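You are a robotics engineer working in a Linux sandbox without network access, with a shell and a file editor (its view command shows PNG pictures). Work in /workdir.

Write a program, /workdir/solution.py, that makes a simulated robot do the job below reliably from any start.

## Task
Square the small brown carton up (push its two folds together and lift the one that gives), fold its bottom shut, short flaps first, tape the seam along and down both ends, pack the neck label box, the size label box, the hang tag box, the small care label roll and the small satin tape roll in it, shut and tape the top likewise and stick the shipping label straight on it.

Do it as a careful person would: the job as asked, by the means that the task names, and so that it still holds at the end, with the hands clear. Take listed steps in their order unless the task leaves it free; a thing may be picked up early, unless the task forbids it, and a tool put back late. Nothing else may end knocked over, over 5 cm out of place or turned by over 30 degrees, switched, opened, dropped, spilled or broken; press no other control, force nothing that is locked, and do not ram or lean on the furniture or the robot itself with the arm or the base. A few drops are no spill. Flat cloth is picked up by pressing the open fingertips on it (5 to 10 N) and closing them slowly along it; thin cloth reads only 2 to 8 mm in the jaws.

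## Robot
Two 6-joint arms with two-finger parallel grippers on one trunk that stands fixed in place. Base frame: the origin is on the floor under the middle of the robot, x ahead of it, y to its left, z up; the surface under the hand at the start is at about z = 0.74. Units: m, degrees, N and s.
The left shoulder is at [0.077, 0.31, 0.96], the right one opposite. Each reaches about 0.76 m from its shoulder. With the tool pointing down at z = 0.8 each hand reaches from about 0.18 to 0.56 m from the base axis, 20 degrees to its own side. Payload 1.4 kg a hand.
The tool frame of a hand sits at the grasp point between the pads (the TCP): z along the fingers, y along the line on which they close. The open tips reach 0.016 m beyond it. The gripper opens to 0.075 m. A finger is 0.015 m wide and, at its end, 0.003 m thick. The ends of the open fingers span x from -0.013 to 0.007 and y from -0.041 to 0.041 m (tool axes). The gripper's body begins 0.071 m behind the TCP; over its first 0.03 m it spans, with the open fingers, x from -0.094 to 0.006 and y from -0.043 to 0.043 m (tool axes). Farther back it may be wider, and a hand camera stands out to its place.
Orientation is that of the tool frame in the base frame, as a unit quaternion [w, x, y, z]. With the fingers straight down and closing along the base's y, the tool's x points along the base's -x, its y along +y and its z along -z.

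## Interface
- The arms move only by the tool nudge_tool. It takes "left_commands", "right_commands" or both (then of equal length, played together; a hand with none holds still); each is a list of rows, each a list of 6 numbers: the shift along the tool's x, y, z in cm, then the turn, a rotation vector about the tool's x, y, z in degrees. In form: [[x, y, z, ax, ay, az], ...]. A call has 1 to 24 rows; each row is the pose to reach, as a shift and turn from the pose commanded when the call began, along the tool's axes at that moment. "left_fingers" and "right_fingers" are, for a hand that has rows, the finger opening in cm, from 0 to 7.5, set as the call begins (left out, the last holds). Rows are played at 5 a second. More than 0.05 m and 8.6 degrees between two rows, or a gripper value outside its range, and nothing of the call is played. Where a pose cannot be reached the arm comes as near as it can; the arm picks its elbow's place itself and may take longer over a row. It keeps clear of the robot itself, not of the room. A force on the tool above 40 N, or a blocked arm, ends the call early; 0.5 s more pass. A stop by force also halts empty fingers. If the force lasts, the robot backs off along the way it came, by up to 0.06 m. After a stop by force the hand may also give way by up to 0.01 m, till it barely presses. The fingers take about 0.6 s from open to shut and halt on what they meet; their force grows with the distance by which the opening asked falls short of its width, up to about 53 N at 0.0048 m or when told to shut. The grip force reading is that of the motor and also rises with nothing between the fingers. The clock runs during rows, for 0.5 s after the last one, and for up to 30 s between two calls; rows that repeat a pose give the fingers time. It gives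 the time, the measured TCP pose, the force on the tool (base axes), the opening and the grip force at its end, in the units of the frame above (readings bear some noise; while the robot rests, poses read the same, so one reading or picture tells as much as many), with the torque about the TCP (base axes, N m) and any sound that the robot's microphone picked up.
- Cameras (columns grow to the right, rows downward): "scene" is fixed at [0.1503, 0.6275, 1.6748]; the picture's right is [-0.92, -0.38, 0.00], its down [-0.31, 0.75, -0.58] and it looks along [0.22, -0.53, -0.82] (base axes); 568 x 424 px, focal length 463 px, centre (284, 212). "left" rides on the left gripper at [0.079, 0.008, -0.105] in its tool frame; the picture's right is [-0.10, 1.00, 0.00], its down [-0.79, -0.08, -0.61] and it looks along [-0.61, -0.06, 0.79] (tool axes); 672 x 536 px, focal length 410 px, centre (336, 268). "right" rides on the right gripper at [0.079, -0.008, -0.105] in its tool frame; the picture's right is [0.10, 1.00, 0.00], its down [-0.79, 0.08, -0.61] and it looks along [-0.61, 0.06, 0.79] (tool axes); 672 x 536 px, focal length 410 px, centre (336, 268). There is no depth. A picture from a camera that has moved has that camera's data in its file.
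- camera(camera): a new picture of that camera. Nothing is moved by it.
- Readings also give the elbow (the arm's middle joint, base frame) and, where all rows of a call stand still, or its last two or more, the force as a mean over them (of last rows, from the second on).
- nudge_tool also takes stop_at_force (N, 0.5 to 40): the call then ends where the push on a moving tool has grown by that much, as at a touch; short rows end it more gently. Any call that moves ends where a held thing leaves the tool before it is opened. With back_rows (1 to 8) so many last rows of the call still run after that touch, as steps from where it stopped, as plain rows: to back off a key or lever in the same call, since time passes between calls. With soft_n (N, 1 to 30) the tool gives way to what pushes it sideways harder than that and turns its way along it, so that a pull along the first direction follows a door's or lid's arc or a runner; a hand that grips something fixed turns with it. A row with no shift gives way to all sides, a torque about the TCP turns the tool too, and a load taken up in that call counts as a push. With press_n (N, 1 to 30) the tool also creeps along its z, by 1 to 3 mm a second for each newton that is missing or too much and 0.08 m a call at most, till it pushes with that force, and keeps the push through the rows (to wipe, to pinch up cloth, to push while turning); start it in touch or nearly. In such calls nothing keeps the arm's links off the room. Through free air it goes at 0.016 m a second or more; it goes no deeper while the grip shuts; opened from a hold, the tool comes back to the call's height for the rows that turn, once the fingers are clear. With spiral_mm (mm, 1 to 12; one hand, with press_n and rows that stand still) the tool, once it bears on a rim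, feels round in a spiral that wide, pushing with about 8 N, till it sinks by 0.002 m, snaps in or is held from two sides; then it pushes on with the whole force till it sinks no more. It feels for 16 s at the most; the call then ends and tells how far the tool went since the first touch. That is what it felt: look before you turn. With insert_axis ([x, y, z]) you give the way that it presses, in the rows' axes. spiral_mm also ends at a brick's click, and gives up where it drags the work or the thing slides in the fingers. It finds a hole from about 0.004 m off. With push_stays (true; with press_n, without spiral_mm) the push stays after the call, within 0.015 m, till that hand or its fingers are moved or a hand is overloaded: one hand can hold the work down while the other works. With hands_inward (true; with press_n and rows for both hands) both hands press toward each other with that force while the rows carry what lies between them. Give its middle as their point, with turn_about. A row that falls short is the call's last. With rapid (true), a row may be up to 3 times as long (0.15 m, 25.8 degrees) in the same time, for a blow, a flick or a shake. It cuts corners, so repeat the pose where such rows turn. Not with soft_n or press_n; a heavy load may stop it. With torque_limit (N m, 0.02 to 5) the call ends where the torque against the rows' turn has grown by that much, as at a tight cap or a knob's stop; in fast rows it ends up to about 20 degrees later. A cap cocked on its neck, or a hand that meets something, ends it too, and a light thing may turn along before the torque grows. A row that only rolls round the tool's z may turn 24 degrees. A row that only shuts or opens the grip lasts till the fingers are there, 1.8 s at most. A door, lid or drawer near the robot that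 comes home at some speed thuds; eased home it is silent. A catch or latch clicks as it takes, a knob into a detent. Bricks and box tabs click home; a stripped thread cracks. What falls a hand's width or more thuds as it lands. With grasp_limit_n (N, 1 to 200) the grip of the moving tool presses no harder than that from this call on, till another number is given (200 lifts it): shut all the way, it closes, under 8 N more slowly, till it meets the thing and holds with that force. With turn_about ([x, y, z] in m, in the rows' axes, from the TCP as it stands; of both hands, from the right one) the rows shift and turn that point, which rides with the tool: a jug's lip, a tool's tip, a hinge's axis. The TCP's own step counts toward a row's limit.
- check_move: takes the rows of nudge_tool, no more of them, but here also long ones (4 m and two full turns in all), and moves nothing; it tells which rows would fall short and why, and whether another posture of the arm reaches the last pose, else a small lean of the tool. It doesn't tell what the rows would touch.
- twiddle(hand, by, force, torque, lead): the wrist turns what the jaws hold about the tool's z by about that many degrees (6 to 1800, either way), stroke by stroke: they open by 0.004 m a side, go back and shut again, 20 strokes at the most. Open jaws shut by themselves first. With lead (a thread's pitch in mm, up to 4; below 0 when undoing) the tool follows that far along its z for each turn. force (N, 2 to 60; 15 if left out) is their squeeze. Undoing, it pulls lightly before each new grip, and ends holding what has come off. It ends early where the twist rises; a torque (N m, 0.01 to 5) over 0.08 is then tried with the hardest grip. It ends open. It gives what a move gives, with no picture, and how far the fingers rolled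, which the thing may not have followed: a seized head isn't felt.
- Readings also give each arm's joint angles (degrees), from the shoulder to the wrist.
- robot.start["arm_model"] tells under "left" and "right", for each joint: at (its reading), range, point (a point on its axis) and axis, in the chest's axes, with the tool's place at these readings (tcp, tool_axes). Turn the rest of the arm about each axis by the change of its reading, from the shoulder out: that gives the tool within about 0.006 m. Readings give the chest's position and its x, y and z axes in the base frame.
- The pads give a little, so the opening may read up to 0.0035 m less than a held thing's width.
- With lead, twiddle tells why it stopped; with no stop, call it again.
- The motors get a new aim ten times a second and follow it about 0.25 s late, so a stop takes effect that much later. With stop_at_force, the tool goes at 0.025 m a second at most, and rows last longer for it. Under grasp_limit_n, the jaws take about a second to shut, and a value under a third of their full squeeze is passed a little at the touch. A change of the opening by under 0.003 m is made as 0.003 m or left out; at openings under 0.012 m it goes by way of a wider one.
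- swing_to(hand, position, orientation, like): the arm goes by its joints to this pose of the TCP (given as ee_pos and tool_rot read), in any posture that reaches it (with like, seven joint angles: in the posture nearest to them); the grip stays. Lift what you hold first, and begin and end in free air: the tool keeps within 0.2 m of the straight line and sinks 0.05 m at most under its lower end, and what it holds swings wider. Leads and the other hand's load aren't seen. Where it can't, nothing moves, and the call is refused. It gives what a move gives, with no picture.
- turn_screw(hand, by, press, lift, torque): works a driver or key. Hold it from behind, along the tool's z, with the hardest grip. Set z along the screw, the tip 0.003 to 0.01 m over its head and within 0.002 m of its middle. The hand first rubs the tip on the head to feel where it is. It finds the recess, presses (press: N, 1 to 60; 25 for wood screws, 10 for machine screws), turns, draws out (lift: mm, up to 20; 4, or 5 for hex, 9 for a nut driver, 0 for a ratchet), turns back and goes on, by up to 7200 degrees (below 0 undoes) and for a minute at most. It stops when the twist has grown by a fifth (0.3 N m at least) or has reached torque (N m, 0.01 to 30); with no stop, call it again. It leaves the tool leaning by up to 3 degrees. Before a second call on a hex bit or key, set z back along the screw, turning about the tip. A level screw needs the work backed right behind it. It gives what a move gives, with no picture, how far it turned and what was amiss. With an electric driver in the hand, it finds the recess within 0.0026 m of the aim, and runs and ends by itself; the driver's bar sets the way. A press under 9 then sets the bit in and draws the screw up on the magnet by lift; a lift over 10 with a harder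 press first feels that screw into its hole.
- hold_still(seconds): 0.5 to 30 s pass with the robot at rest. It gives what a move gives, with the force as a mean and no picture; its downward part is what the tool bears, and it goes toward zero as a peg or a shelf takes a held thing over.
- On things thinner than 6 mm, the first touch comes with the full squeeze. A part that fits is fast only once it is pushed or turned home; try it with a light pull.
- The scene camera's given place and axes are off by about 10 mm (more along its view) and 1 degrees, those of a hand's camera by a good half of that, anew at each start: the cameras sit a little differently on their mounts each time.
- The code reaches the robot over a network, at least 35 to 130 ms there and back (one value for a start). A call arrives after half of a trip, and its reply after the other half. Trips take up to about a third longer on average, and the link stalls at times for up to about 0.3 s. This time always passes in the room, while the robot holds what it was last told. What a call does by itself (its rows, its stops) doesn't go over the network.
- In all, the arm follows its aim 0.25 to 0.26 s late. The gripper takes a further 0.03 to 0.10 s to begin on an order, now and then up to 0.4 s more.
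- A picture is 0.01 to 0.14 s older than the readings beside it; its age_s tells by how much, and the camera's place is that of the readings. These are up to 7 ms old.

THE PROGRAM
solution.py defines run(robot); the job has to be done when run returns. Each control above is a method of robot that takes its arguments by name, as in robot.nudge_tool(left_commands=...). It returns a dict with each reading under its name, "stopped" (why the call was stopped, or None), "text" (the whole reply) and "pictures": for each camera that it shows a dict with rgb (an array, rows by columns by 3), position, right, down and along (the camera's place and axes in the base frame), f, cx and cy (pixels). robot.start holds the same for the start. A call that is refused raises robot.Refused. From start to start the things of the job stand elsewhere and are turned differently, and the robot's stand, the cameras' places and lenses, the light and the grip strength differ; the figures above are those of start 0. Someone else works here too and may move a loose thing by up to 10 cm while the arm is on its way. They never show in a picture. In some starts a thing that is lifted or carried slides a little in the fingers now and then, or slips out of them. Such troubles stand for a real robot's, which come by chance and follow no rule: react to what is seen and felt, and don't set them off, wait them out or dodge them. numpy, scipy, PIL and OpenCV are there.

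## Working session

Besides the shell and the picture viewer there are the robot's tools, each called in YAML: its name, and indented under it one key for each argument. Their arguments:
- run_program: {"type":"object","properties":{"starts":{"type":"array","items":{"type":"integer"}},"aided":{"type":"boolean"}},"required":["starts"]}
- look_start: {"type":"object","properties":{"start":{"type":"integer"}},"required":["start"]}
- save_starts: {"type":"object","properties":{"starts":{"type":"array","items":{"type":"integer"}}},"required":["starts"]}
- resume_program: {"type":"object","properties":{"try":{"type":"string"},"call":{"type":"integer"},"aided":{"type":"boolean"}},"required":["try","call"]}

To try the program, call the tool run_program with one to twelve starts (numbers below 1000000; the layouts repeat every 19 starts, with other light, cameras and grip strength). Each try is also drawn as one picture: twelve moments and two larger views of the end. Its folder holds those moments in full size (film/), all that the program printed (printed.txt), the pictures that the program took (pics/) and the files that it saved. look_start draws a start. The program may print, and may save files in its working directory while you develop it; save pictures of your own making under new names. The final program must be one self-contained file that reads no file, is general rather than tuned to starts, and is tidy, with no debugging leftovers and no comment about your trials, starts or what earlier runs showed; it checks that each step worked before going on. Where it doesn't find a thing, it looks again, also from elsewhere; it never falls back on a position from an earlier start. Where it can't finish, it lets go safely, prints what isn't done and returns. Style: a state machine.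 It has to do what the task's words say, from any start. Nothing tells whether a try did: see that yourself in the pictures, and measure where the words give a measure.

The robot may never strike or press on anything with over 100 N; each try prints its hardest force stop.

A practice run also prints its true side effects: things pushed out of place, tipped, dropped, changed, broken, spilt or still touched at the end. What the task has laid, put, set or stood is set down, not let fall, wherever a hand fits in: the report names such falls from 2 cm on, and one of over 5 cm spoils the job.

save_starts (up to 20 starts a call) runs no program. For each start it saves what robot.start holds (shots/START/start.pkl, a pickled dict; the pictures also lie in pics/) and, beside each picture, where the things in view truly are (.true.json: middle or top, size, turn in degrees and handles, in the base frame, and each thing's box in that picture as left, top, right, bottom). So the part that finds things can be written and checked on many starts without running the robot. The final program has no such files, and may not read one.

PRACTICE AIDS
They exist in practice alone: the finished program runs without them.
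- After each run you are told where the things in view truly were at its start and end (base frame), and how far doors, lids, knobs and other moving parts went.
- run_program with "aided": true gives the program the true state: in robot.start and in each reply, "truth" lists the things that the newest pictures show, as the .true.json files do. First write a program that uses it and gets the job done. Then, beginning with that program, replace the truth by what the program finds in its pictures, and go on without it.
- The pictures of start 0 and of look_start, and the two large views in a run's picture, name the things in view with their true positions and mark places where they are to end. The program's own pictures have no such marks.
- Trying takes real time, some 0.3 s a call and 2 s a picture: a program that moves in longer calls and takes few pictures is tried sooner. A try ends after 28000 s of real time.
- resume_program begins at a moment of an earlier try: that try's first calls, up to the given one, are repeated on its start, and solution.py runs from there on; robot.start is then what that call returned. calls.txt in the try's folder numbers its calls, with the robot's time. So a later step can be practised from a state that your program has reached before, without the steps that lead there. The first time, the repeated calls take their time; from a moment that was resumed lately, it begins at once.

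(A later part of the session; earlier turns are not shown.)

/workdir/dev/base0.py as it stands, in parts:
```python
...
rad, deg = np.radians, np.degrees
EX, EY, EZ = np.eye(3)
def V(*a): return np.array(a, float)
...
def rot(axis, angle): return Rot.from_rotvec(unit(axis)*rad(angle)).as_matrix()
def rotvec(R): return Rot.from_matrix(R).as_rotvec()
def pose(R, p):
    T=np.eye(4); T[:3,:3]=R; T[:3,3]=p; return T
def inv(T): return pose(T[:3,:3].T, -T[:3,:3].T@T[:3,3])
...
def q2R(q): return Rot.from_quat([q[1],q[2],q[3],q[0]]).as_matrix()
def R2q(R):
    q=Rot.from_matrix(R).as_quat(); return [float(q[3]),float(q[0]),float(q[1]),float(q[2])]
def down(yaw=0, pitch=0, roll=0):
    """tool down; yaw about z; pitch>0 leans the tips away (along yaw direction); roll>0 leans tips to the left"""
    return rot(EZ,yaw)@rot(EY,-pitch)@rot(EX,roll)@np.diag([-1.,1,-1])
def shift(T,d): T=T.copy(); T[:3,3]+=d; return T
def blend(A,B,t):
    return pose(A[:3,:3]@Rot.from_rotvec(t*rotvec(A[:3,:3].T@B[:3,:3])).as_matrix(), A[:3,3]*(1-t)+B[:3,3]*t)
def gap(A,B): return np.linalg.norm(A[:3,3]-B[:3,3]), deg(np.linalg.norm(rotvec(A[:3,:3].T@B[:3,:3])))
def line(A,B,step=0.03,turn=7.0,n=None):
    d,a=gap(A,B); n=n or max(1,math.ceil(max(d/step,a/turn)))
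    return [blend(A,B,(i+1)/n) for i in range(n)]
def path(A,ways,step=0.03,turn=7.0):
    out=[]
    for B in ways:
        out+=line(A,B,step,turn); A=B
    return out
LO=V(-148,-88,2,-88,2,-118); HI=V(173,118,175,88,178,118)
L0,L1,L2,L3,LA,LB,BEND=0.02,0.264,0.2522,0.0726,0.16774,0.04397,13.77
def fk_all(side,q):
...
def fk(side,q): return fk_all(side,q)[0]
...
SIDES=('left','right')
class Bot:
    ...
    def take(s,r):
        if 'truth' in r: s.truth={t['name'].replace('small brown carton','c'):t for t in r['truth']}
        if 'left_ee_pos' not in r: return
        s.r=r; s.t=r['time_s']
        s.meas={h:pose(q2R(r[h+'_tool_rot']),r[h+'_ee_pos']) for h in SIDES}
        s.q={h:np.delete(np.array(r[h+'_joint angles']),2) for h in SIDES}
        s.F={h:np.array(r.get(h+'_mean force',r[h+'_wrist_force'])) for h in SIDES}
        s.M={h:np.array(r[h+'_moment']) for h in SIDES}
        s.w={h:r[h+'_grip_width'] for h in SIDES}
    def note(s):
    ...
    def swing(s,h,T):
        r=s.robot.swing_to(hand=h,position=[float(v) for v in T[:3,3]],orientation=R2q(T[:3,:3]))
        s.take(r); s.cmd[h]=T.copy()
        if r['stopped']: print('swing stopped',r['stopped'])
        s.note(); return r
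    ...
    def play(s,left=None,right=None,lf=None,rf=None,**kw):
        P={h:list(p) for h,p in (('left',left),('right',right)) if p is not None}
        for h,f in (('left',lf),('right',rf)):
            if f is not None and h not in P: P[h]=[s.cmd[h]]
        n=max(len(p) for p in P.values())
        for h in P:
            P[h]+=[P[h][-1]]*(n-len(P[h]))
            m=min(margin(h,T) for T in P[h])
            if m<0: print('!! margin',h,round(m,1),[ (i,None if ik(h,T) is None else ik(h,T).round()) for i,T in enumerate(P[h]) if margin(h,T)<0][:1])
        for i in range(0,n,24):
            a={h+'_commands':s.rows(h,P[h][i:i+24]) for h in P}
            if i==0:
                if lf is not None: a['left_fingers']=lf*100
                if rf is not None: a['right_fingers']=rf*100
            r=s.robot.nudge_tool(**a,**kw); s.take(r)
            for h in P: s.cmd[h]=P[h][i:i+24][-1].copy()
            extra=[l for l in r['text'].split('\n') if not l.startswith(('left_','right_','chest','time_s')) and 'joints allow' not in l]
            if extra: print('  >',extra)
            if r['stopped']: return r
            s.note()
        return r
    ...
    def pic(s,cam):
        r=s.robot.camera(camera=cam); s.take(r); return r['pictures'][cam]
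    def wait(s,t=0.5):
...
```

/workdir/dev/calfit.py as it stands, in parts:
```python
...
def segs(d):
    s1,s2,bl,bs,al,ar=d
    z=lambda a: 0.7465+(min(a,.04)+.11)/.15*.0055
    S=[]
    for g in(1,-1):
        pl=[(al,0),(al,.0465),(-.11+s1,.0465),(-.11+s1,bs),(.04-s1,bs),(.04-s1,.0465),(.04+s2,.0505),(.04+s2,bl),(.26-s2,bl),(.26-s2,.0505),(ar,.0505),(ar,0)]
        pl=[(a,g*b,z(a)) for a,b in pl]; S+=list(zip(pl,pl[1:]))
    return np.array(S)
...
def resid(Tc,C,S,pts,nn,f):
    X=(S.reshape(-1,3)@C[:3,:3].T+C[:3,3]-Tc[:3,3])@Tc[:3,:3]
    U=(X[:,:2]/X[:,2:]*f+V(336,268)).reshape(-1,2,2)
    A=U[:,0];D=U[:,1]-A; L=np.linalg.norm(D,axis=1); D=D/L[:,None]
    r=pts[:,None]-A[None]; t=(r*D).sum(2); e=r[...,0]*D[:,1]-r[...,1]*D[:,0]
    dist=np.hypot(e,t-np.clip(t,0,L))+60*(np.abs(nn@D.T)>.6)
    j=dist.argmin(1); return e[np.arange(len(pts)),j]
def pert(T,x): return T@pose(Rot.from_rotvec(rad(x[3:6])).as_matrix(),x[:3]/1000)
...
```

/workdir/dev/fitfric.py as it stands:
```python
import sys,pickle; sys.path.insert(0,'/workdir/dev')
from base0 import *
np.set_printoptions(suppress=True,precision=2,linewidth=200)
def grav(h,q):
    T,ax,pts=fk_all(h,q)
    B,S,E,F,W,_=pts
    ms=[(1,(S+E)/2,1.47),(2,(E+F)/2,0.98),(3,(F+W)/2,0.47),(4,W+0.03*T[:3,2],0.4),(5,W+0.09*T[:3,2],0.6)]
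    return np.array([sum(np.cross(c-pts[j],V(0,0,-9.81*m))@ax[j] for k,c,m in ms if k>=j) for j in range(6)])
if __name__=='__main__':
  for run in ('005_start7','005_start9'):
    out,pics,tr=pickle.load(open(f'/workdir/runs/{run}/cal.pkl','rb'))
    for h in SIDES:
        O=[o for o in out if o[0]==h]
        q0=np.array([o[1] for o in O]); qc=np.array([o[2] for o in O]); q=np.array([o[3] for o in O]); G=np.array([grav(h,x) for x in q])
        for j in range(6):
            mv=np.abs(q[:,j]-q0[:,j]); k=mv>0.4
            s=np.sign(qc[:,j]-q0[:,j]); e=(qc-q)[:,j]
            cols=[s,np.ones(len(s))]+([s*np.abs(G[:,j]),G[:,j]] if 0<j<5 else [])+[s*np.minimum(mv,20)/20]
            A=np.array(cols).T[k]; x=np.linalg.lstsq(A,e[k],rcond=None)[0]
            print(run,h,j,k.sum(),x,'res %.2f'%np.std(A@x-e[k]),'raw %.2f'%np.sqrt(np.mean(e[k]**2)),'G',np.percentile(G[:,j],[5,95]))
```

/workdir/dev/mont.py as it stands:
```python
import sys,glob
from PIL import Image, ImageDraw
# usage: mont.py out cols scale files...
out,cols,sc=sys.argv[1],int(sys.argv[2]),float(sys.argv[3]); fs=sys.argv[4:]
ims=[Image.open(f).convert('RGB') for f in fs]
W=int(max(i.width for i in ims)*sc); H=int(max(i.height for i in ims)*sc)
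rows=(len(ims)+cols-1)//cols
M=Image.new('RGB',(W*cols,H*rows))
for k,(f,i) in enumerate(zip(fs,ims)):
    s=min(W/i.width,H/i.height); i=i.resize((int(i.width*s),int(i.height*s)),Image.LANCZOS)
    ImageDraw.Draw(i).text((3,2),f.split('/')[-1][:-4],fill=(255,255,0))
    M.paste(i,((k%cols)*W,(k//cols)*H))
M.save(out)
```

```bash
cd /workdir; cat > dev/calfit2.py <<'EOF'
from calfit import *
ALL=pickle.load(open('/workdir/tmp/calfit.pkl','rb'))
d0=V(.002,.003,.127,.122,-.11,.26)
for run,(C,R) in ALL.items():
  out=pickle.load(open(f'/workdir/runs/{run}/cal.pkl','rb'))[0]
  for h in SIDES:
    RR=[r for r in R if r['h']==h]
    for r in RR:
        o=[o for o in out if o[0]==h and np.array_equal(o[3],r['q'])][0]
        r['dir']=np.sign(o[3]-o[1]); r['G']=grav(h,r['q'])
        r['mount']=inv(r['m'])@r['T0']; r['F']=inv(fk(h,r['q']))
    mount=RR[0]['mount']
    def cam(r,x):
        dq=x[:6]+x[12:18]*r['G']+x[18:24]*r['dir']+x[24:30]*np.tanh(r['G']/.05)
        B=pert(np.eye(4),x[30:36])
        B=shift(np.eye(4),V(.35,0,.8))@B@shift(np.eye(4),-V(.35,0,.8))
        return pert(B@fk(h,r['q']+dq)@r['F']@r['T0'],x[6:12])
    for name,use in (('off+mount',[0,1]),('+flex',[0,1,2]),('+dir',[0,1,3]),('+flex+dir',[0,1,2,3]),('all',[0,1,2,3,4,5])):
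        sig=np.r_[[3]*6,[4,4,4,.7,.7,.7],[1e-3,.2,.2,1,1,1e-3],[1]*6,[1e-3,1e-3,1e-3,1,1,1e-3],[5,5,5,1,1,1]]
        idx=np.concatenate([np.arange(6)+6*u for u in use])
        def full(y): x=np.zeros(36); x[idx]=y; return x
        good=[r for r in RR if np.mean(abs(resid(pert(r['T0'],r['x']),C,segs(d0),r['pts'],r['nn'],r['f']))<1.5)>.8]
        def r1(y):
            o=[]
            for r in good:
                D=inv(pert(r['T0'],r['x']))@cam(r,full(y)); o+=list(D[:3,3]*1000/3)+list(deg(rotvec(D[:3,:3]))/.5)
            return np.r_[o,y/sig[idx]]
        y=least_squares(r1,np.zeros(len(idx))).x
        def r2(z):
            return np.concatenate([resid(cam(r,full(z[:-6])),C,segs(d0+z[-6:]/1000),r['pts'][::2],r['nn'][::2],r['f']) for r in RR]+[z[:-6]/sig[idx]*2,z[-6:]/2])
        z=np.r_[y,np.zeros(6)]
        for sc in (4,1.5): s=least_squares(r2,z,loss='cauchy',f_scale=sc,max_nfev=15); z=s.x
        print(run,h,name,'med %.2f'%np.median(abs(s.fun)),'p80 %.2f'%np.percentile(abs(s.fun),80),z[:-6].reshape(-1,6).round(2).tolist(),'dims',z[-6:].round(1))
EOF
cd dev; time python3 calfit2.py
```

```text
005_start7 left off+mount med 2.52 p80 4.89 [[-0.53, 1.7, -1.46, 4.39, 2.35, -4.44], [5.71, -8.08, -2.8, -0.5, -0.01, -0.31]] dims [-0.  -0.  -0.  -0.   0.2 -0. ]
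005_start7 left +flex med 1.99 p80 4.35 [[-0.62, 2.46, -1.37, 4.27, 2.4, -4.49], [5.21, -7.65, -3.41, -0.47, -0.1, -0.24], [-0.0, -0.09, 0.01, -0.26, -0.63, 0.0]] dims [-0. -0.  0.  0.  0. -0.]
005_start7 left +dir med 1.98 p80 4.33 [[-0.62, 1.92, -1.11, 4.09, 2.39, -4.52], [4.93, -6.55, -3.8, -0.7, 0.03, -0.09], [-0.15, -0.26, -0.02, 0.09, 0.05, -0.05]] dims [ 0.  0.  0.  0. -0. -0.]
005_start7 left +flex+dir med 1.97 p80 4.44 [[-0.7, 2.1, -1.14, 4.11, 2.37, -4.54], [4.91, -6.48, -4.03, -0.69, -0.04, -0.17], [-0.0, -0.03, -0.0, -0.19, -0.39, -0.0], [-0.23, -0.27, -0.06, 0.04, 0.05, -0.1]] dims [-0. -0.  0.  0. -0. -0.]
005_start7 left all med 0.87 p80 1.88 [[-0.96, 0.45, -0.3, 4.77, 1.29, -3.19], [3.75, -7.12, -6.27, -0.3, -0.02, -0.18], [0.0, -0.06, 0.1, -0.08, -0.53, 0.0], [-0.18, -0.23, -0.18, -0.14, -0.04, 0.03], [0.0, -0.0, -0.0, -1.03, -0.03, -0.0], [6.84, -1.52, -2.59, 1.62, -1.04, -1.39]] dims [ 0.7 -0.1 -0.8  0.8 -1.2 -0.1]
005_start7 right off+mount med 0.97 p80 2.06 [[0.24, -0.54, 0.19, -0.54, 0.67, -0.07], [1.11, 1.3, 0.93, -0.64, -0.37, -0.4]] dims [ 0. -0. -0. -0. -0. -0.]
005_start7 right +flex med 0.79 p80 1.79 [[0.34, -1.17, 0.22, -0.6, 0.74, 0.05], [0.82, 1.68, 1.03, -0.58, -0.35, -0.35], [0.0, 0.13, 0.01, 0.1, -0.08, 0.0]] dims [ 0.  0.  0.  0.  0. -0.]
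005_start7 right +dir med 0.83 p80 1.82 [[0.35, -0.56, 0.26, -0.59, 0.71, 0.02], [0.87, 1.65, 0.71, -0.65, -0.36, -0.34], [-0.1, 0.12, -0.04, -0.06, -0.02, 0.03]] dims [ 0.  0. -0.  0. -0.  0.]
005_start7 right +flex+dir med 0.77 p80 1.66 [[0.37, -1.09, 0.22, -0.58, 0.7, 0.04], [0.78, 1.73, 0.9, -0.62, -0.36, -0.34], [-0.0, 0.11, 0.01, 0.03, 0.09, 0.0], [-0.08, 0.01, -0.03, -0.06, 0.01, 0.04]] dims [ 0. -0. -0.  0. -0.  0.]
005_start7 right all med 0.68 p80 1.44 [[0.08, -0.83, 0.46, -0.99, 0.52, -0.53], [-0.59, 1.58, 1.22, -0.63, -0.3, -0.22], [-0.0, 0.08, 0.0, -0.12, 0.02, -0.0], [-0.06, -0.08, -0.08, -0.13, 0.05, 0.05], [-0.0, -0.0, 0.0, 0.12, -0.04, -0.0], [-0.93, 0.44, 0.92, -0.26, 0.04, -0.27]] dims [ 0. -0. -0.  0. -0.  0.]
005_start9 left off+mount med 0.75 p80 1.68 [[-0.76, -1.14, 1.8, 0.11, -0.24, 0.52], [9.72, 3.7, -8.52, -0.47, -0.37, 0.66]] dims [ 0.6 -0.7  0.3  1.2 -1.4  0.8]
005_start9 left +flex med 0.85 p80 1.74 [[-0.69, -0.02, 0.49, 1.54, -0.06, -0.71], [8.72, 0.16, -10.24, -0.88, 0.17, -0.51], [0.0, 0.01, -0.16, 0.87, 0.49, -0.0]] dims [ 0.7 -0.7  0.3  2.  -2.7  1. ]
005_start9 left +dir med 0.96 p80 2.04 [[-0.7, -0.61, 1.2, 0.48, -0.08, -3.57], [-0.11, 3.37, -11.4, -0.63, 2.25, -2.57], [-0.29, 0.04, -0.05, -0.16, -0.17, -0.02]] dims [ 0.8 -0.7  0.3  2.2 -3.4  0.4]
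005_start9 left +flex+dir med 0.56 p80 1.13 [[-0.79, 0.45, -0.76, 1.86, -0.17, -0.45], [7.74, -1.12, -8.18, -0.95, 0.18, -0.33], [-0.0, 0.01, -0.03, 0.85, 0.47, 0.0], [-0.26, -0.09, -0.11, -0.09, -0.11, -0.13]] dims [ 0.4 -0.1 -0.7  0.9 -1.2 -0.1]
005_start9 left all med 1.22 p80 2.52 [[-0.83, 0.45, 0.99, -0.46, -0.56, -0.26], [5.3, 2.85, -6.16, -0.47, 0.6, 0.04], [0.0, -0.04, 0.02, -0.09, -0.45, -0.0], [0.05, -0.11, -0.02, 0.12, 0.19, 0.05], [-0.0, -0.0, 0.0, 0.37, 0.01, 0.0], [-1.03, 2.59, 4.01, -0.07, -0.0, -0.21]] dims [ 0. -0. -0.  0.  0.  0.]
005_start9 right off+mount med 1.09 p80 2.65 [[-0.58, 1.44, -1.39, 3.06, 0.8, -0.42], [-2.85, 0.09, 14.6, 0.05, 0.28, 0.55]] dims [-0. -0. -0.  0. -0.  0.]
005_start9 right +flex med 0.70 p80 1.34 [[-0.77, 0.45, 0.26, 3.75, 0.72, -1.12], [-0.78, -4.58, 19.03, 0.02, -0.19, 0.98], [0.0, 0.0, -0.39, 1.15, 0.28, -0.0]] dims [ 0.8 -0.6  0.7  1.6 -0.3  1.9]
005_start9 right +dir med 1.05 p80 2.32 [[-0.49, 1.79, -1.27, 2.59, 0.77, -0.13], [-3.1, 0.13, 12.39, 0.0, 0.32, 0.47], [-0.41, -0.17, -0.06, 0.08, -0.1, -0.46]] dims [-0.  0.  0.  0. -0. -0.]
005_start9 right +flex+dir med 0.82 p80 2.26 [[-0.69, 2.3, -1.32, 2.82, 0.78, -0.08], [-2.91, 0.3, 12.42, 0.04, 0.37, 0.47], [-0.0, -0.08, -0.04, 0.28, -0.38, 0.0], [-0.24, 0.18, 0.09, 0.03, -0.05, -0.22]] dims [-0.1  0.   0.   0.4 -0.   0.2]
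005_start9 right all med 0.28 p80 0.59 [[0.01, -0.14, -0.08, 3.01, 0.26, 0.15], [-1.91, -5.27, 15.79, -0.25, 0.12, 0.68], [-0.0, 0.05, -0.02, 0.83, 1.44, -0.0], [-0.17, -0.0, 0.0, -0.0, -0.05, -0.09], [0.0, -0.0, -0.0, 0.42, 0.13, -0.0], [12.06, 0.74, 4.5, -0.08, -0.64, 0.08]] dims [ 0.8 -0.4  0.3  1.3 -0.2  1.6]
real	0m35.084s
user	0m51.120s
sys	0m0.109s
```

```bash
cd /workdir; cat > dev/calfit2.py <<'EOF'
from calfit import *
ALL=pickle.load(open('/workdir/tmp/calfit.pkl','rb'))
d0=V(.0028,.0026,.127,.1233,-.1105,.261)
def gn(fun,x,scales,prior,it=4,eps=1e-3):
    for sc in scales:
        for _ in range(it):
            r=fun(x); J=np.array([(fun(x+eps*e)-r)/eps for e in np.eye(len(x))]).T
            J=np.clip(J,-50,50); w=1/(1+(r/sc)**2)**2
            H=J.T@(J*w[:,None])/(sc*.5)**2; g=J.T@(w*r)/(sc*.5)**2
            x=x-np.linalg.solve(H+np.diag(1/prior**2),g+x/prior**2)
    return x,H,r
D=[]
for run,(C,R) in ALL.items():
  out=pickle.load(open(f'/workdir/runs/{run}/cal.pkl','rb'))[0]
  for h in SIDES:
    RR=[r for r in R if r['h']==h]; xm=np.median([r['x'] for r in RR],0)
    for r in RR:
        o=[o for o in out if o[0]==h and np.array_equal(o[3],r['q'])][0]
        r['dir']=np.sign(o[3]-o[1]); r['G']=grav(h,r['q'])
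        best=None
        for x0 in (r['x'],xm):
            x,H,e=gn(lambda x:resid(pert(r['T0'],x),C,segs(d0),r['pts'],r['nn'],r['f']),x0,(20,6,2,1),V(30,30,30,8,8,8))
            k=np.mean(abs(e)<1)
            if best is None or k>best[0]: best=(k,x,H,np.median(abs(e)))
        r['k'],r['x'],r['H'],r['med']=best
    print(run,h,[round(r['k'],2) for r in RR],np.median([r['med'] for r in RR]))
    D.append((run,h,[r for r in RR if r['k']>.75]))
pickle.dump(D,open('/workdir/tmp/calfit2.pkl','wb'))
EOF
cat > dev/calfit3.py <<'EOF'
from calfit import *
D=pickle.load(open('/workdir/tmp/calfit2.pkl','rb'))
names=['off','mount','flex','dir','lash','base','flex2']
for run,h,RR in D:
    for r in RR:
        r['F']=inv(fk(h,r['q']))
        cov=np.linalg.inv(r['H'])*4+np.diag(V(.3,.3,.3,.05,.05,.05)**2); r['W']=np.linalg.cholesky(np.linalg.inv(cov)).T
    def cam(r,x):
        dq=x[:6]+x[12:18]*r['G']+x[18:24]*r['dir']+x[24:30]*np.tanh(r['G']/.1)
        B=shift(np.eye(4),V(.35,0,.8))@pert(np.eye(4),x[30:36])@shift(np.eye(4),-V(.35,0,.8))
        return pert(B@fk(h,r['q']+dq)@r['F']@r['T0'],x[6:12])
    print(run,h,len(RR))
    for use in ([0,1],[0,1,2],[0,1,5],[0,1,2,5],[0,1,2,3,5],[0,1,2,3,4,5]):
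        sig=np.r_[[3]*6,[5,5,5,.7,.7,.7],[1e-3,.2,.2,1,1,1e-3],[1]*6,[1e-3,1e-3,1e-3,1,1,1e-3],[10,10,10,.5,.5,.5]]
        idx=np.concatenate([np.arange(6)+6*u for u in use])
        def full(y): x=np.zeros(36); x[idx]=y; return x
        def err(r,y):
            E=inv(r['T0'])@cam(r,full(y)); return np.r_[E[:3,3]*1000,deg(rotvec(E[:3,:3]))]-r['x']
        s=least_squares(lambda y:np.concatenate([r['W']@err(r,y) for r in RR]+[y/sig[idx]]),np.zeros(len(idx)),x_scale=sig[idx],diff_step=None,method='lm')
        print('  chi %.0f'%(2*s.cost),*[f'{names[u]}={v}' for u,v in zip(use,s.x.reshape(-1,6).round(2).tolist())])
EOF
cd dev; python3 calfit2.py; python3 calfit3.py
```

```text
005_start7 left [np.float64(0.97), np.float64(0.99), np.float64(0.97), np.float64(0.91), np.float64(0.97), np.float64(0.86), np.float64(0.97), np.float64(0.99), np.float64(0.99), np.float64(0.92), np.float64(0.97), np.float64(0.77), np.float64(0.79), np.float64(0.99), np.float64(0.85), np.float64(0.93)] 0.22985589895547154
005_start7 right [np.float64(0.95), np.float64(0.97), np.float64(0.92), np.float64(0.95), np.float64(0.88), np.float64(0.95), np.float64(0.98), np.float64(0.98), np.float64(0.99), np.float64(0.97), np.float64(0.96), np.float64(0.82), np.float64(0.98), np.float64(0.97), np.float64(0.97), np.float64(0.63)] 0.17564534356581762
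005_start9 left [np.float64(0.99), np.float64(0.98), np.float64(0.93), np.float64(0.95), np.float64(0.98), np.float64(0.99), np.float64(0.92), np.float64(0.9), np.float64(0.94), np.float64(0.96), np.float64(0.99), np.float64(0.96), np.float64(0.92), np.float64(0.96), np.float64(0.6), np.float64(0.94)] 0.2144156443209404
005_start9 right [np.float64(0.89), np.float64(0.98), np.float64(0.97), np.float64(0.9), np.float64(0.95), np.float64(0.99), np.float64(0.98), np.float64(0.97), np.float64(0.97), np.float64(0.91), np.float64(0.96), np.float64(0.95), np.float64(0.96), np.float64(0.77), np.float64(0.99), np.float64(0.99)] 0.18684763748396777
005_start7 left 16
  chi 2636 off=[-0.51, 1.29, -2.04, 5.25, 2.25, -5.09] mount=[3.4, -8.7, -0.56, -0.21, 0.55, -0.41]
  chi 2171 off=[-0.59, 2.23, -3.82, 5.25, 2.26, -5.21] mount=[2.59, -9.13, -1.45, -0.25, 0.56, -0.45] flex=[0.0, -0.09, 0.28, 0.12, -0.67, 0.0]
  chi 796 off=[0.33, -0.23, 0.56, 4.54, 1.49, -3.31] mount=[3.43, -7.72, -9.17, -0.5, 0.07, -0.25] base=[18.73, -3.23, -2.3, 0.83, -1.19, -0.21]
  chi 744 off=[0.35, 0.48, 2.52, 4.45, 1.42, -3.28] mount=[3.66, -9.2, -7.63, -0.52, 0.07, -0.27] flex=[0.0, -0.01, -0.41, 0.7, 1.04, 0.0] base=[19.84, -4.44, 3.83, 0.36, -1.71, -0.22]
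  chi 561 off=[0.43, 0.56, 2.15, 4.64, 1.41, -3.16] mount=[3.84, -10.06, -8.35, -0.7, 0.07, -0.19] flex=[0.0, 0.02, -0.41, 0.8, 1.23, 0.0] dir=[-0.18, -0.13, -0.01, -0.01, -0.03, -0.14] base=[19.98, -4.6, 3.81, 0.32, -1.7, -0.22]
  chi 527 off=[0.45, 0.76, 2.71, 4.39, 1.43, -3.15] mount=[4.04, -10.44, -8.21, -0.65, 0.05, -0.21] flex=[0.0, 0.01, -0.48, 0.7, 0.34, 0.0] dir=[-0.17, -0.07, 0.04, -0.0, -0.04, -0.13] lash=[0.0, 0.0, 0.0, 0.16, 0.28, 0.0] base=[20.36, -5.22, 6.09, 0.18, -1.81, -0.22]
005_start7 right 15
  chi 337 off=[0.19, -0.79, 0.49, -0.69, 0.56, -0.03] mount=[3.37, 1.21, -0.19, -0.76, -0.66, -0.59]
  chi 186 off=[0.38, -1.69, 0.69, -1.15, 0.7, 0.23] mount=[2.61, 3.22, -0.4, -0.56, -0.6, -0.57] flex=[0.0, 0.15, 0.06, 0.27, -0.35, 0.0]
  chi 146 off=[0.09, -0.27, 0.3, -0.82, 0.42, 0.1] mount=[2.09, 2.66, 1.55, -0.48, -0.42, -0.53] base=[-1.67, -1.22, 1.97, -0.17, -0.53, -0.0]
  chi 133 off=[0.1, -0.6, 1.04, -0.81, 0.43, 0.07] mount=[2.08, 2.89, 1.36, -0.48, -0.45, -0.52] flex=[0.0, 0.03, -0.15, 0.36, -0.13, 0.0] base=[-1.6, -1.05, 0.72, -0.19, -0.44, -0.0]
  chi 99 off=[0.08, -0.47, 0.47, -0.53, 0.46, -0.03] mount=[2.15, 2.9, 1.36, -0.52, -0.47, -0.52] flex=[0.0, 0.05, -0.09, 0.32, 0.09, 0.0] dir=[-0.07, -0.03, -0.04, -0.05, -0.03, 0.05] base=[-1.61, -0.47, 0.9, -0.04, -0.52, -0.01]
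  chi 83 off=[0.06, -0.65, 0.67, -0.59, 0.39, -0.04] mount=[2.01, 3.78, 0.68, -0.53, -0.44, -0.49] flex=[0.0, 0.07, -0.09, -0.03, 0.04, 0.0] dir=[-0.08, -0.06, -0.04, -0.06, -0.02, 0.05] lash=[0.0, -0.0, 0.0, 0.18, 0.09, 0.0] base=[-0.55, 0.14, 0.49, -0.05, -0.64, -0.01]
005_start9 left 15
  chi 436 off=[-0.64, -0.65, 0.81, 0.9, -0.14, -0.46] mount=[7.47, 1.36, -7.38, -0.63, 0.23, -0.27]
  chi 375 off=[-0.64, -0.75, -0.41, 1.02, -0.15, -0.44] mount=[7.56, 0.75, -7.02, -0.68, 0.22, -0.26] flex=[0.0, 0.02, 0.19, 0.35, -0.15, 0.0]
  chi 286 off=[-0.21, -0.87, 1.65, 0.46, -0.4, 0.24] mount=[8.21, 3.0, -9.33, -0.64, 0.14, -0.23] base=[5.39, 0.33, 0.67, 0.27, -0.4, -0.07]
  chi 243 off=[-0.26, -1.9, 2.24, 1.31, -0.34, 0.16] mount=[8.25, 3.41, -10.26, -0.66, 0.13, -0.26] flex=[0.0, 0.09, -0.2, 0.75, 0.36, 0.0] base=[7.1, -2.4, -3.76, 0.1, -0.48, -0.05]
  chi 126 off=[-0.25, -1.43, 0.73, 1.89, -0.36, 0.1] mount=[8.5, 3.08, -10.81, -0.73, 0.1, -0.39] flex=[0.0, 0.1, -0.04, 0.65, 0.69, 0.0] dir=[-0.18, -0.05, -0.03, -0.05, -0.07, -0.09] base=[7.52, -2.54, -3.69, -0.03, -0.76, -0.06]
  chi 99 off=[-0.33, -1.45, 0.49, 1.66, -0.38, -0.02] mount=[8.57, 3.01, -10.93, -0.73, 0.15, -0.38] flex=[0.0, 0.1, 0.02, 0.37, -0.17, 0.0] dir=[-0.17, -0.05, -0.01, -0.03, -0.07, -0.07] lash=[0.0, -0.0, 0.0, 0.21, 0.17, 0.0] base=[6.77, -2.52, -4.02, 0.04, -0.64, -0.05]
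005_start9 right 16
  chi 1835 off=[-0.39, 0.82, -1.62, 3.76, 0.82, -0.19] mount=[-3.25, -2.98, 18.88, 0.06, 0.22, 0.55]
  chi 1727 off=[-0.65, 0.98, -0.19, 3.97, 0.66, -0.36] mount=[-2.76, -4.66, 20.08, 0.02, 0.21, 0.41] flex=[0.0, -0.03, -0.38, 1.02, 0.06, 0.0]
  chi 1711 off=[-0.07, -0.07, -0.78, 3.59, 0.67, 0.29] mount=[-2.22, -3.32, 16.88, -0.06, 0.14, 0.35] base=[4.95, -0.32, -2.09, -0.16, 0.26, 0.07]
  chi 1638 off=[0.08, -1.23, 0.49, 3.71, 0.58, 0.46] mount=[-2.06, -2.73, 16.13, -0.07, 0.08, 0.32] flex=[0.0, 0.11, -0.2, 0.97, 0.54, 0.0] base=[8.47, 1.02, -3.82, -0.08, 0.1, 0.1]
  chi 1554 off=[0.06, -0.8, -0.21, 3.41, 0.53, 0.47] mount=[-2.17, -2.15, 15.95, -0.04, 0.13, 0.39] flex=[0.0, 0.13, -0.05, 1.37, 1.12, 0.0] dir=[-0.16, -0.03, 0.05, 0.15, -0.07, -0.19] base=[9.1, 1.51, -0.71, 0.11, -0.33, 0.1]
  chi 1543 off=[0.11, -0.95, -0.32, 3.72, 0.63, 0.53] mount=[-2.09, -1.88, 15.61, 0.0, 0.13, 0.37] flex=[0.0, 0.13, -0.05, 1.5, 0.22, 0.0] dir=[-0.15, -0.02, 0.03, 0.16, -0.02, -0.19] lash=[0.0, -0.0, -0.0, -0.3, 0.17, 0.0] base=[8.6, 1.31, -2.55, 0.07, -0.17, 0.1]
```

```bash
cd /workdir
cat > dev/ctl.py <<'EOF'
"""Exploration controller with calibration and friction feed-forward."""
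from base0 import *
np.set_printoptions(suppress=True,precision=4,linewidth=200)
def pert(T,x): return T@pose(Rot.from_rotvec(rad(x[3:6])).as_matrix(),np.asarray(x[:3])/1000)
def grav(h,q):
    T,ax,pts=fk_all(h,q)
    B,S,E,F,W,_=pts
    ms=[(1,(S+E)/2,1.47),(2,(E+F)/2,0.98),(3,(F+W)/2,0.47),(4,W+0.03*T[:3,2],0.4),(5,W+0.09*T[:3,2],0.6)]
    return np.array([sum((c-pts[j])[0]*9.81*m*ax[j][1]-(c-pts[j])[1]*9.81*m*ax[j][0] for k,c,m in ms if k>=j) for j in range(6)])
class Arm:
    def __init__(s,h,cal):
        s.h=h; s.off=np.array(cal['off']); s.mount=np.array(cal['mount'])
        s.B=shift(np.eye(4),V(.35,0,.8))@pert(np.eye(4),np.array(cal['base']))@shift(np.eye(4),-V(.35,0,.8))
        s.dir=np.zeros(6); s.trim=np.zeros(6)
    def fk(s,q): return s.B@fk(s.h,q+s.off)
    def ik(s,T):
        q=ik(s.h,inv(s.B)@T); return None if q is None else q-s.off
    def margin(s,T):
        q=s.ik(T)
        return -99 if q is None else min(np.min(q-LO),np.min(HI-q),q[2]-BEND-8)
    def band(s,q):
        G=np.abs(grav(s.h,q)); return V(.48,.38+.11*G[1],1.02,.72+.26*G[3],.92,.76)
class Bot:
    def __init__(s,robot,cal,state=None):
        s.robot=robot; s.arm={h:Arm(h,cal[h]) for h in SIDES}; s.truth={}; s.hist=[]
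        s.take(robot.start); s.calls=0
        for h,a in s.arm.items():
            a.cmd=s.read[h].copy(); a.aim=s.q[h].copy()
        if state:
            s.calls=state['calls']
            for h,a in s.arm.items(): a.cmd,a.aim,a.dir,a.trim=state[h]
            s.q,s.T,s.F,s.M,s.w,s.t=state['meas']
    def mark(s):
        s.calls+=1
        st={h:(a.cmd.copy(),a.aim.copy(),a.dir.copy(),a.trim.copy()) for h,a in s.arm.items()}
        st['calls']=s.calls; st['meas']=(s.q,s.T,s.F,s.M,s.w,s.t); st['truth']=s.truth
        os.makedirs('st',exist_ok=True); pickle.dump(st,open(f'st/{s.calls}.pkl','wb'))
    def goal(s,h): return s.arm[h].fk(s.arm[h].aim)
    def take(s,r):
        if 'truth' in r: s.truth={**s.truth,**{t['name'].replace('small brown carton','c'):t for t in r['truth']}}; s.seen=[t['name'].replace('small brown carton','c') for t in r['truth']]
        if 'left_ee_pos' not in r:
            if not hasattr(s,'q'): s.read={h:np.eye(4) for h in SIDES}; s.q={h:np.zeros(6) for h in SIDES}
            return
        s.r=r; s.t=r['time_s']
        s.read={h:pose(q2R(r[h+'_tool_rot']),r[h+'_ee_pos']) for h in SIDES}
        s.q={h:np.delete(np.array(r[h+'_joint angles']),2) for h in SIDES}
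        s.T={h:s.arm[h].fk(s.q[h]) for h in SIDES}
        s.F={h:np.array(r.get(h+'_mean force',r[h+'_wrist_force'])) for h in SIDES}
        s.M={h:np.array(r[h+'_moment']) for h in SIDES}
        s.w={h:r[h+'_grip_width'] for h in SIDES}
    def swing(s,h,T):
        a=s.arm[h]; q=a.ik(T); N=fk(h,q); q0=s.q[h]
        r=s.robot.swing_to(hand=h,position=[float(v) for v in N[:3,3]],orientation=R2q(N[:3,:3]))
        s.take(r); a.cmd=N; a.aim=s.q[h].copy(); a.dir=np.clip((q-s.q[h])/a.band(q),-1,1); a.trim[:]=0
        if r['stopped']: print('swing stopped',r['stopped'])
        s.mark(); return r
    def play(s,left=None,right=None,lf=None,rf=None,**kw):
        P={h:list(p) for h,p in (('left',left),('right',right)) if p is not None}
        for h,f in (('left',lf),('right',rf)):
            if f is not None and h not in P: P[h]=[s.goal(h)]
        n=max(len(p) for p in P.values()); Q={}
        for h in P:
            a=s.arm[h]; P[h]+=[P[h][-1]]*(n-len(P[h])); Q[h]=[a.ik(T) for T in P[h]]
            bad=[(i,None if q is None else q.round()) for i,(q,T) in enumerate(zip(Q[h],P[h])) if a.margin(T)<0]
            if bad: raise RuntimeError(f'{h} unreachable {bad[:2]} of {n}')
        return s.joints(Q,lf,rf,**kw)
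    def joints(s,Q,lf=None,rf=None,**kw):
        rows=[]; last={h:(s.arm[h].cmd,s.arm[h].aim,s.arm[h].dir) for h in Q}
        for k in range(len(next(iter(Q.values())))):
            new={}
            for h in Q:
                a=s.arm[h]; q=Q[h][k]; d=np.clip(last[h][2]+(q-last[h][1])/0.08,-1,1)
                new[h]=(fk(h,np.clip(q+a.band(q)*d+a.trim,LO+.2,HI-.2)),q,d)
            m=max(math.ceil(max(gap(last[h][0],new[h][0])[0]/.049,gap(last[h][0],new[h][0])[1]/8.5,1e-6)) for h in Q)
            for i in range(1,m): rows.append({h:(blend(last[h][0],new[h][0],i/m),last[h][1]+(new[h][1]-last[h][1])*i/m,new[h][2]) for h in Q})
            rows.append(new); last=new
        for i in range(0,len(rows),24):
            part=rows[i:i+24]; args={}
            for h in Q:
                I=inv(s.arm[h].cmd)
                args[h+'_commands']=[[float(v) for v in np.r_[(I@r[h][0])[:3,3]*100,deg(rotvec((I@r[h][0])[:3,:3]))]] for r in part]
            if i==0:
                if lf is not None: args['left_fingers']=lf*100
                if rf is not None: args['right_fingers']=rf*100
            r=s.robot.nudge_tool(**args,**kw); s.take(r)
            for h in Q: s.arm[h].cmd,s.arm[h].aim,s.arm[h].dir=part[-1][h]
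            extra=[l for l in r['text'].split('\n') if not l.startswith(('left_','right_','chest','time_s')) and 'joints allow' not in l]
            if extra: print(f'  >{s.calls+1}',extra)
            if r['stopped'] or any('reach' in e for e in extra):
                s.mark()
                for h in Q: s.swing(h,s.T[h])
                r['stopped']=r['stopped'] or 'short'
                return r
            s.mark()
        return r
    def go(s,left=None,right=None,step=0.03,turn=6.5,**kw):
        a={}
        W={h:[s.goal(h)]+(T if isinstance(T,list) else [T]) for h,T in (('left',left),('right',right)) if T is not None}
        m=max(len(w) for w in W.values())
        for h in W: W[h]+=[W[h][-1]]*(m-len(W[h])); a[h]=[]
        for k in range(1,m):
            n=max(len(line(W[h][k-1],W[h][k],step,turn)) for h in W)
            for h in W: a[h]+=line(W[h][k-1],W[h][k],n=n)
        return s.play(**a,**kw)
    def jgo(s,left=None,right=None,lf=None,rf=None,speed=1.0,**kw):
        G={h:s.arm[h].ik(T) for h,T in (('left',left),('right',right)) if T is not None}
        n=2
        for h,q in G.items():
            if q is None or s.arm[h].margin(s.arm[h].fk(q))<0: raise RuntimeError(f'{h} unreachable {q}')
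            X=[fk(h,s.arm[h].aim+(q-s.arm[h].aim)*t) for t in np.linspace(0,1,6)]
            n=max(n,math.ceil(5*max(max(gap(A,B)[0]/.04,gap(A,B)[1]/7.5) for A,B in zip(X,X[1:]))/speed)+1)
        ts=np.minimum(np.arange(1,n+1)/(n-.6),1)
        return s.joints({h:[s.arm[h].aim+(q-s.arm[h].aim)*t for t in ts] for h,q in G.items()},lf,rf,**kw)
    def settle(s,*hands):
        Q={}
        for h in hands:
            a=s.arm[h]; e=a.aim-s.q[h]; flip=(e*a.dir<0)&(abs(e)>.15); same=(e*a.dir>=0)&(abs(e)>.1)
            a.trim=a.trim+e*same; a.dir=np.where(flip,np.sign(e),a.dir); Q[h]=[a.aim]
        s.joints(Q)
    def pic(s,cam):
        r=s.robot.camera(camera=cam); s.take(r); p=r['pictures'][cam]
        T0=pose(np.column_stack([p['right'],p['down'],p['along']]),p['position'])
        if cam!='scene': T0=pert(s.arm[cam].fk(s.q[cam])@inv(fk(cam,s.q[cam]))@T0,s.arm[cam].mount)
        p['T']=T0; s.mark(); pickle.dump((cam,T0,p['f'],s.T,{k:s.truth[k] for k in getattr(s,'seen',[])}),open(f'st/pic{s.calls}.pkl','wb')); return p
    def wait(s,t=0.5):
        r=s.robot.hold_still(seconds=t); s.take(r); s.mark(); return r
    def show(s,tag='',hands=SIDES):
        for h in hands:
            G=s.goal(h)
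            print(f'#{s.calls} {tag} t={s.t} {h[0]} p={s.T[h][:3,3].round(3)} err={((s.T[h]-G)[:3,3]*1000).round(1)} dq={(s.q[h]-s.arm[h].aim).round(1)} F={s.F[h].round(1)} M={s.M[h].round(2)} w={s.w[h]}')
    def carton(s,tag='',cams=('scene',)):
        seen={}
        for c in cams:
            s.pic(c); seen.update({k:s.truth[k] for k in s.seen})
        c=seen.get('c')
        ab=lambda k:''.join(w[0] for w in k.split()[1:3])
        print(f'#{s.calls} {tag} t={s.t}',c and (c['centre'],c['yaw'],c['tilt']),' '.join(f"{ab(k)}={t['now']:.0f}" for k,t in sorted(seen.items()) if 'now' in t))
CAL7={'left':dict(off=[0.33,-0.23,0.56,4.54,1.49,-3.31],mount=[3.43,-7.72,-9.17,-0.5,0.07,-0.25],base=[18.73,-3.23,-2.3,0.83,-1.19,-0.21]),
      'right':dict(off=[0.09,-0.27,0.3,-0.82,0.42,0.1],mount=[2.09,2.66,1.55,-0.48,-0.42,-0.53],base=[-1.67,-1.22,1.97,-0.17,-0.53,0.0])}
def resume(robot,run,call,cal=CAL7):
    st=pickle.load(open(f'/workdir/runs/{run}/st/{call}.pkl','rb')); b=Bot(robot,cal,st); b.truth={**st['truth'],**b.truth}; return b
EOF
cat > solution.py <<'EOF'
import sys; sys.path.insert(0,'/workdir/dev')
from ctl import *
def run(robot):
    b=Bot(robot,CAL7)
    c=b.truth['c']; C=pose(rot(EZ,c['yaw']),c['centre'][:2]+[0.74]); yaw=c['yaw']+90
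    P=lambda a,bb,z: (C@V(a,bb,z,1))[:3]
    for h in SIDES: b.swing(h,shift(b.T[h],V(0,0,.005)))
    RL=down(yaw,0,-15); RR=down(yaw,0,15)
    b.jgo(left=pose(RL,P(-.135,0,.08)),right=pose(RR,P(.285,0,.08)),lf=0,rf=0); b.show()
    b.go(left=pose(RL,P(-.13,0,.025)),right=pose(RR,P(.28,0,.025)),step=.015); b.show()
    b.pic('left'); b.pic('right')
    for z in (.020,.016,.012):
        b.go(left=pose(RL,P(-.13,0,z)),right=pose(RR,P(.28,0,z)),step=.002); b.show(f'z{z}')
    b.go(left=pose(RL,P(-.13,0,.017)),right=pose(RR,P(.28,0,.018)),step=.002); b.show()
    b.go(left=pose(RL,P(-.112,0,.017)),right=pose(RR,P(.26,0,.018)),step=.004); b.show()
    b.carton()
    for th in (10,25,45,70,90):
        t=rad(th)
        b.go(right=pose(RR,P(.11+.15*math.cos(t),0,.018+.15*math.sin(t))-V(0,0,.008*math.sin(t))),step=.008); b.show(f'th{th}')
        b.carton()
EOF
```

```text
(no output)
```

run_program:
  starts: [7]
  aided: true

```text
start 7: the program ran to its end; ended at 22 s after 22 calls; force stops 0; side effects: none; picture: runs/006_start7/film.png
truly, at the start (base frame, m): small brown carton middle [0.335, -0.004, 0.742], turned -87.0 degrees; neck label box middle [0.322, 0.181, 0.757], turned -19.0 degrees; small brown carton inside top [0.29, -0.006, 0.818], turned -87.0 degrees; size label box middle [0.365, 0.431, 0.755], turned -167.0 degrees; hang tag box middle [0.584, 0.002, 0.758], turned -90.0 degrees; small care label roll middle [0.416, 0.265, 0.756], turned -94.0 degrees; small satin tape roll middle [0.654, 0.303, 0.756], turned -13.0 degrees; shipping label middle [0.667, -0.318, 0.815], turned -88.0 degrees; small brown carton front bottom flap middle [0.246, -0.008, 0.742], turned to 0.0 degrees (shut 90.0, open 0.0); small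 brown carton left bottom flap middle [0.248, 0.027, 0.748], turned to 0.0 degrees (shut 90.0, open 0.0); small brown carton left wall middle [0.333, 0.032, 0.748], turned to 2.0 degrees (shut 90.0, open 0.0); small brown carton back bottom flap middle [0.254, -0.158, 0.751], turned to 0.0 degrees (shut 90.0, open 0.0); small brown carton back wall middle [0.343, -0.153, 0.751], turned to 178.0 degrees (shut 90.0, open 0.0); small brown carton left top flap middle [0.418, 0.036, 0.748], turned to 0.0 degrees (shut 90.0, open 0.0); small brown carton front top flap middle [0.423, 0.001, 0.742], turned to 0.0 degrees (shut 90.0, open 0.0); small brown carton back top flap middle [0.431, -0.148, 0.751], turned to 0.0 degrees (shut 90.0, open 0.0)
truly, at the end (base frame, m): small brown carton middle [0.335, 0.002, 0.742], turned -87.0 degrees; neck label box middle [0.322, 0.181, 0.757], turned -19.0 degrees; small brown carton inside top [0.29, -0.001, 0.818], turned -87.0 degrees; size label box middle [0.365, 0.431, 0.755], turned -167.0 degrees; hang tag box middle [0.584, 0.002, 0.758], turned -90.0 degrees; small care label roll middle [0.416, 0.265, 0.756], turned -94.0 degrees; small satin tape roll middle [0.654, 0.303, 0.756], turned -13.0 degrees; shipping label middle [0.667, -0.318, 0.815], turned -88.0 degrees; small brown carton left wall middle [0.333, 0.037, 0.748], turned to 2.0 degrees (shut 90.0, open 0.0); small brown carton left top flap middle [0.418, 0.041, 0.748], turned to 0.0 degrees (shut 90.0, open 0.0); small brown carton left bottom flap middle [0.248, 0.032, 0.748], turned to 0.0 degrees (shut 90.0, open 0.0); small brown carton front top flap middle [0.424, 0.006, 0.742], turned to 0.0 degrees (shut 90.0, open 0.0); small brown carton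 front bottom flap middle [0.246, -0.003, 0.742], turned to 0.0 degrees (shut 90.0, open 0.0); small brown carton back wall middle [0.343, -0.148, 0.751], turned to 178.0 degrees (shut 90.0, open 0.0); small brown carton back bottom flap middle [0.254, -0.153, 0.751], turned to 0.0 degrees (shut 90.0, open 0.0); small brown carton back top flap middle [0.432, -0.143, 0.751], turned to 0.0 degrees (shut 90.0, open 0.0)
truly, parts that move: small brown carton front bottom flap turns from 90 (shut) to 0 (open) degrees: 0 at the start, 0 to 0 on the way, 0 at the end; small brown carton left bottom flap turns from 90 (shut) to 0 (open) degrees: 0 at the start, 0 to 0 on the way, 0 at the end; small brown carton left wall turns from 90 (shut) to 0 (open) degrees: 2 at the start, 2 to 2 on the way, 2 at the end; small brown carton back bottom flap turns from 90 (shut) to 0 (open) degrees: 0 at the start, 0 to 0 on the way, 0 at the end; small brown carton back wall turns from 90 (shut) to 0 (open) degrees: 178 at the start, 178 to 178 on the way, 178 at the end; small brown carton left top flap turns from 90 (shut) to 0 (open) degrees: 0 at the start, 0 to 0 on the way, 0 at the end; small brown carton front top flap turns from 90 (shut) to 0 (open) degrees: 0 at the start, 0 to 0 on the way, 0 at the end; small brown carton back top flap turns from 90 (shut) to 0 (open) degrees: 0 at the start, 0 to 0 on the way, 0 at the end
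[-0.  -2.8  2.6] dq=[ 0.4 -0.6  0.1 -0.1 -0.1  0.4] F=[-0.9  1.2 -3.9] M=[-0.06 -0.05 -0.08] w=0.0
#10  t=10.3 r p=[ 0.348 -0.282  0.76 ] err=[-1.8  1.2  1.7] dq=[ 0.2 -0.2 -0.1  0.8  0.   0.2] F=[-1.4 -1.3 -3.1] M=[-0.11  0.    0.12] w=0.0
#11  t=12.1 l p=[0.328 0.117 0.758] err=[-1.5  9.4  1.2] dq=[-0.6 -0.6  0.2  1.6  1.6 -0.4] F=[-5.3  6.4  5.5] M=[-0.06 -0.08 -0.1 ] w=0.0
#11  t=12.1 r p=[ 0.348 -0.268  0.759] err=[-0.4 -4.3  0.7] dq=[-0.5 -0.3  0.1  0.1  0.7 -0.2] F=[ 6.4 -4.3 -0.6] M=[-0.03  0.06  0.07] w=0.0
#12  t=12.1 ([0.335, -0.003, 0.742], -87.0, 0) bb=0 bt=0 bw=178 lb=0 lt=0 lw=2 rb=-0 rw=2
#13 th10 t=13.6 l p=[0.327 0.117 0.758] err=[-1.8  8.9  1.2] dq=[-0.5 -0.6  0.2  1.6  1.6 -0.3] F=[-6.1  7.3  5.8] M=[-0.03 -0.03 -0.06] w=0.0
#13 th10 t=13.6 r p=[ 0.349 -0.262  0.781] err=[ 0.5 -0.9 -2. ] dq=[-0.   0.4 -0.2 -0.2  0.3  0.1] F=[-0.6 -1.  -4.2] M=[-0.1  -0.12  0.09] w=0.0
#14  t=13.6 ([0.335, 0.002, 0.742], -87.0, 0) bb=0 bt=0 bw=178 lb=0 lt=0 lw=2 rb=-0 rw=2
#15 th25 t=15.3 l p=[0.327 0.117 0.758] err=[-2.   9.3  1.1] dq=[-0.5 -0.6  0.2  1.7  1.7 -0.3] F=[-5.1  7.1  4.9] M=[-0.04 -0.05 -0.1 ] w=0.0
#15 th25 t=15.3 r p=[ 0.348 -0.25   0.817] err=[ 0.2 -0.  -0.6] dq=[ 0.1 -0.   0.1 -0.3  0.2  0.1] F=[-0.4 -1.5 -4.2] M=[-0.14 -0.11  0.08] w=0.0
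#16  t=15.3 ([0.335, 0.002, 0.742], -87.0, 0) bw=178 fb=0 ft=0 lb=0 lt=0 lw=2 rb=-0 rw=2
#17 th45 t=17.4 l p=[0.327 0.117 0.758] err=[-1.7  9.1  0.9] dq=[-0.5 -0.5  0.1  1.7  1.7 -0.3] F=[-4.8  5.6  6.1] M=[-0.02 -0.01 -0.08] w=0.0
#17 th45 t=17.4 r p=[ 0.347 -0.219  0.856] err=[ 0.5  0.6 -2.5] dq=[ 0.1  0.2  0.3 -0.7  0.1  0.1] F=[-0.1 -1.5 -4.1] M=[-0.11 -0.09  0.07] w=0.0
#18  t=17.4 ([0.335, 0.002, 0.742], -87.0, 0) bw=178 fb=0 ft=0 lb=0 lt=0 lw=2 rb=-0 rw=2
#19 th70 t=19.6 l p=[0.327 0.117 0.758] err=[-1.6  9.1  0.9] dq=[-0.5 -0.5  0.1  1.7  1.7 -0.2] F=[-5.6  5.8  6.1] M=[-0.01 -0.05 -0.09] w=0.0
#19 th70 t=19.6 r p=[ 0.342 -0.164  0.889] err=[-1.3  1.2 -2.5] dq=[ 0.3 -0.   0.6 -0.6  0.   0.1] F=[ 0.2 -1.4 -3.7] M=[ 0.09 -0.12  0.09] w=0.0
#20  t=19.6 ([0.335, 0.002, 0.742], -87.0, 0) bb=0 bw=178 fb=0 ft=0 lb=0 lt=0 lw=2 rw=2
#21 th90 t=21.7 l p=[0.327 0.116 0.758] err=[-1.7  8.5  1.2] dq=[-0.4 -0.5  0.   1.8  1.7 -0.2] F=[-4.3  5.4  5.6] M=[ 0.02 -0.09 -0.05] w=0.0
#21 th90 t=21.7 r p=[ 0.34  -0.113  0.9  ] err=[-0.4  0.7 -0.4] dq=[ 0.2  0.1  0.  -0.  -0.  -0.1] F=[-6.9 -3.4 -1.2] M=[ 0.09 -0.08  0.09] w=0.0
#22  t=21.7 ([0.335, 0.002, 0.742], -87.0, 0) bb=0 bw=178 fb=0 ft=0 lb=0 lt=0 lw=2 rw=2
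```

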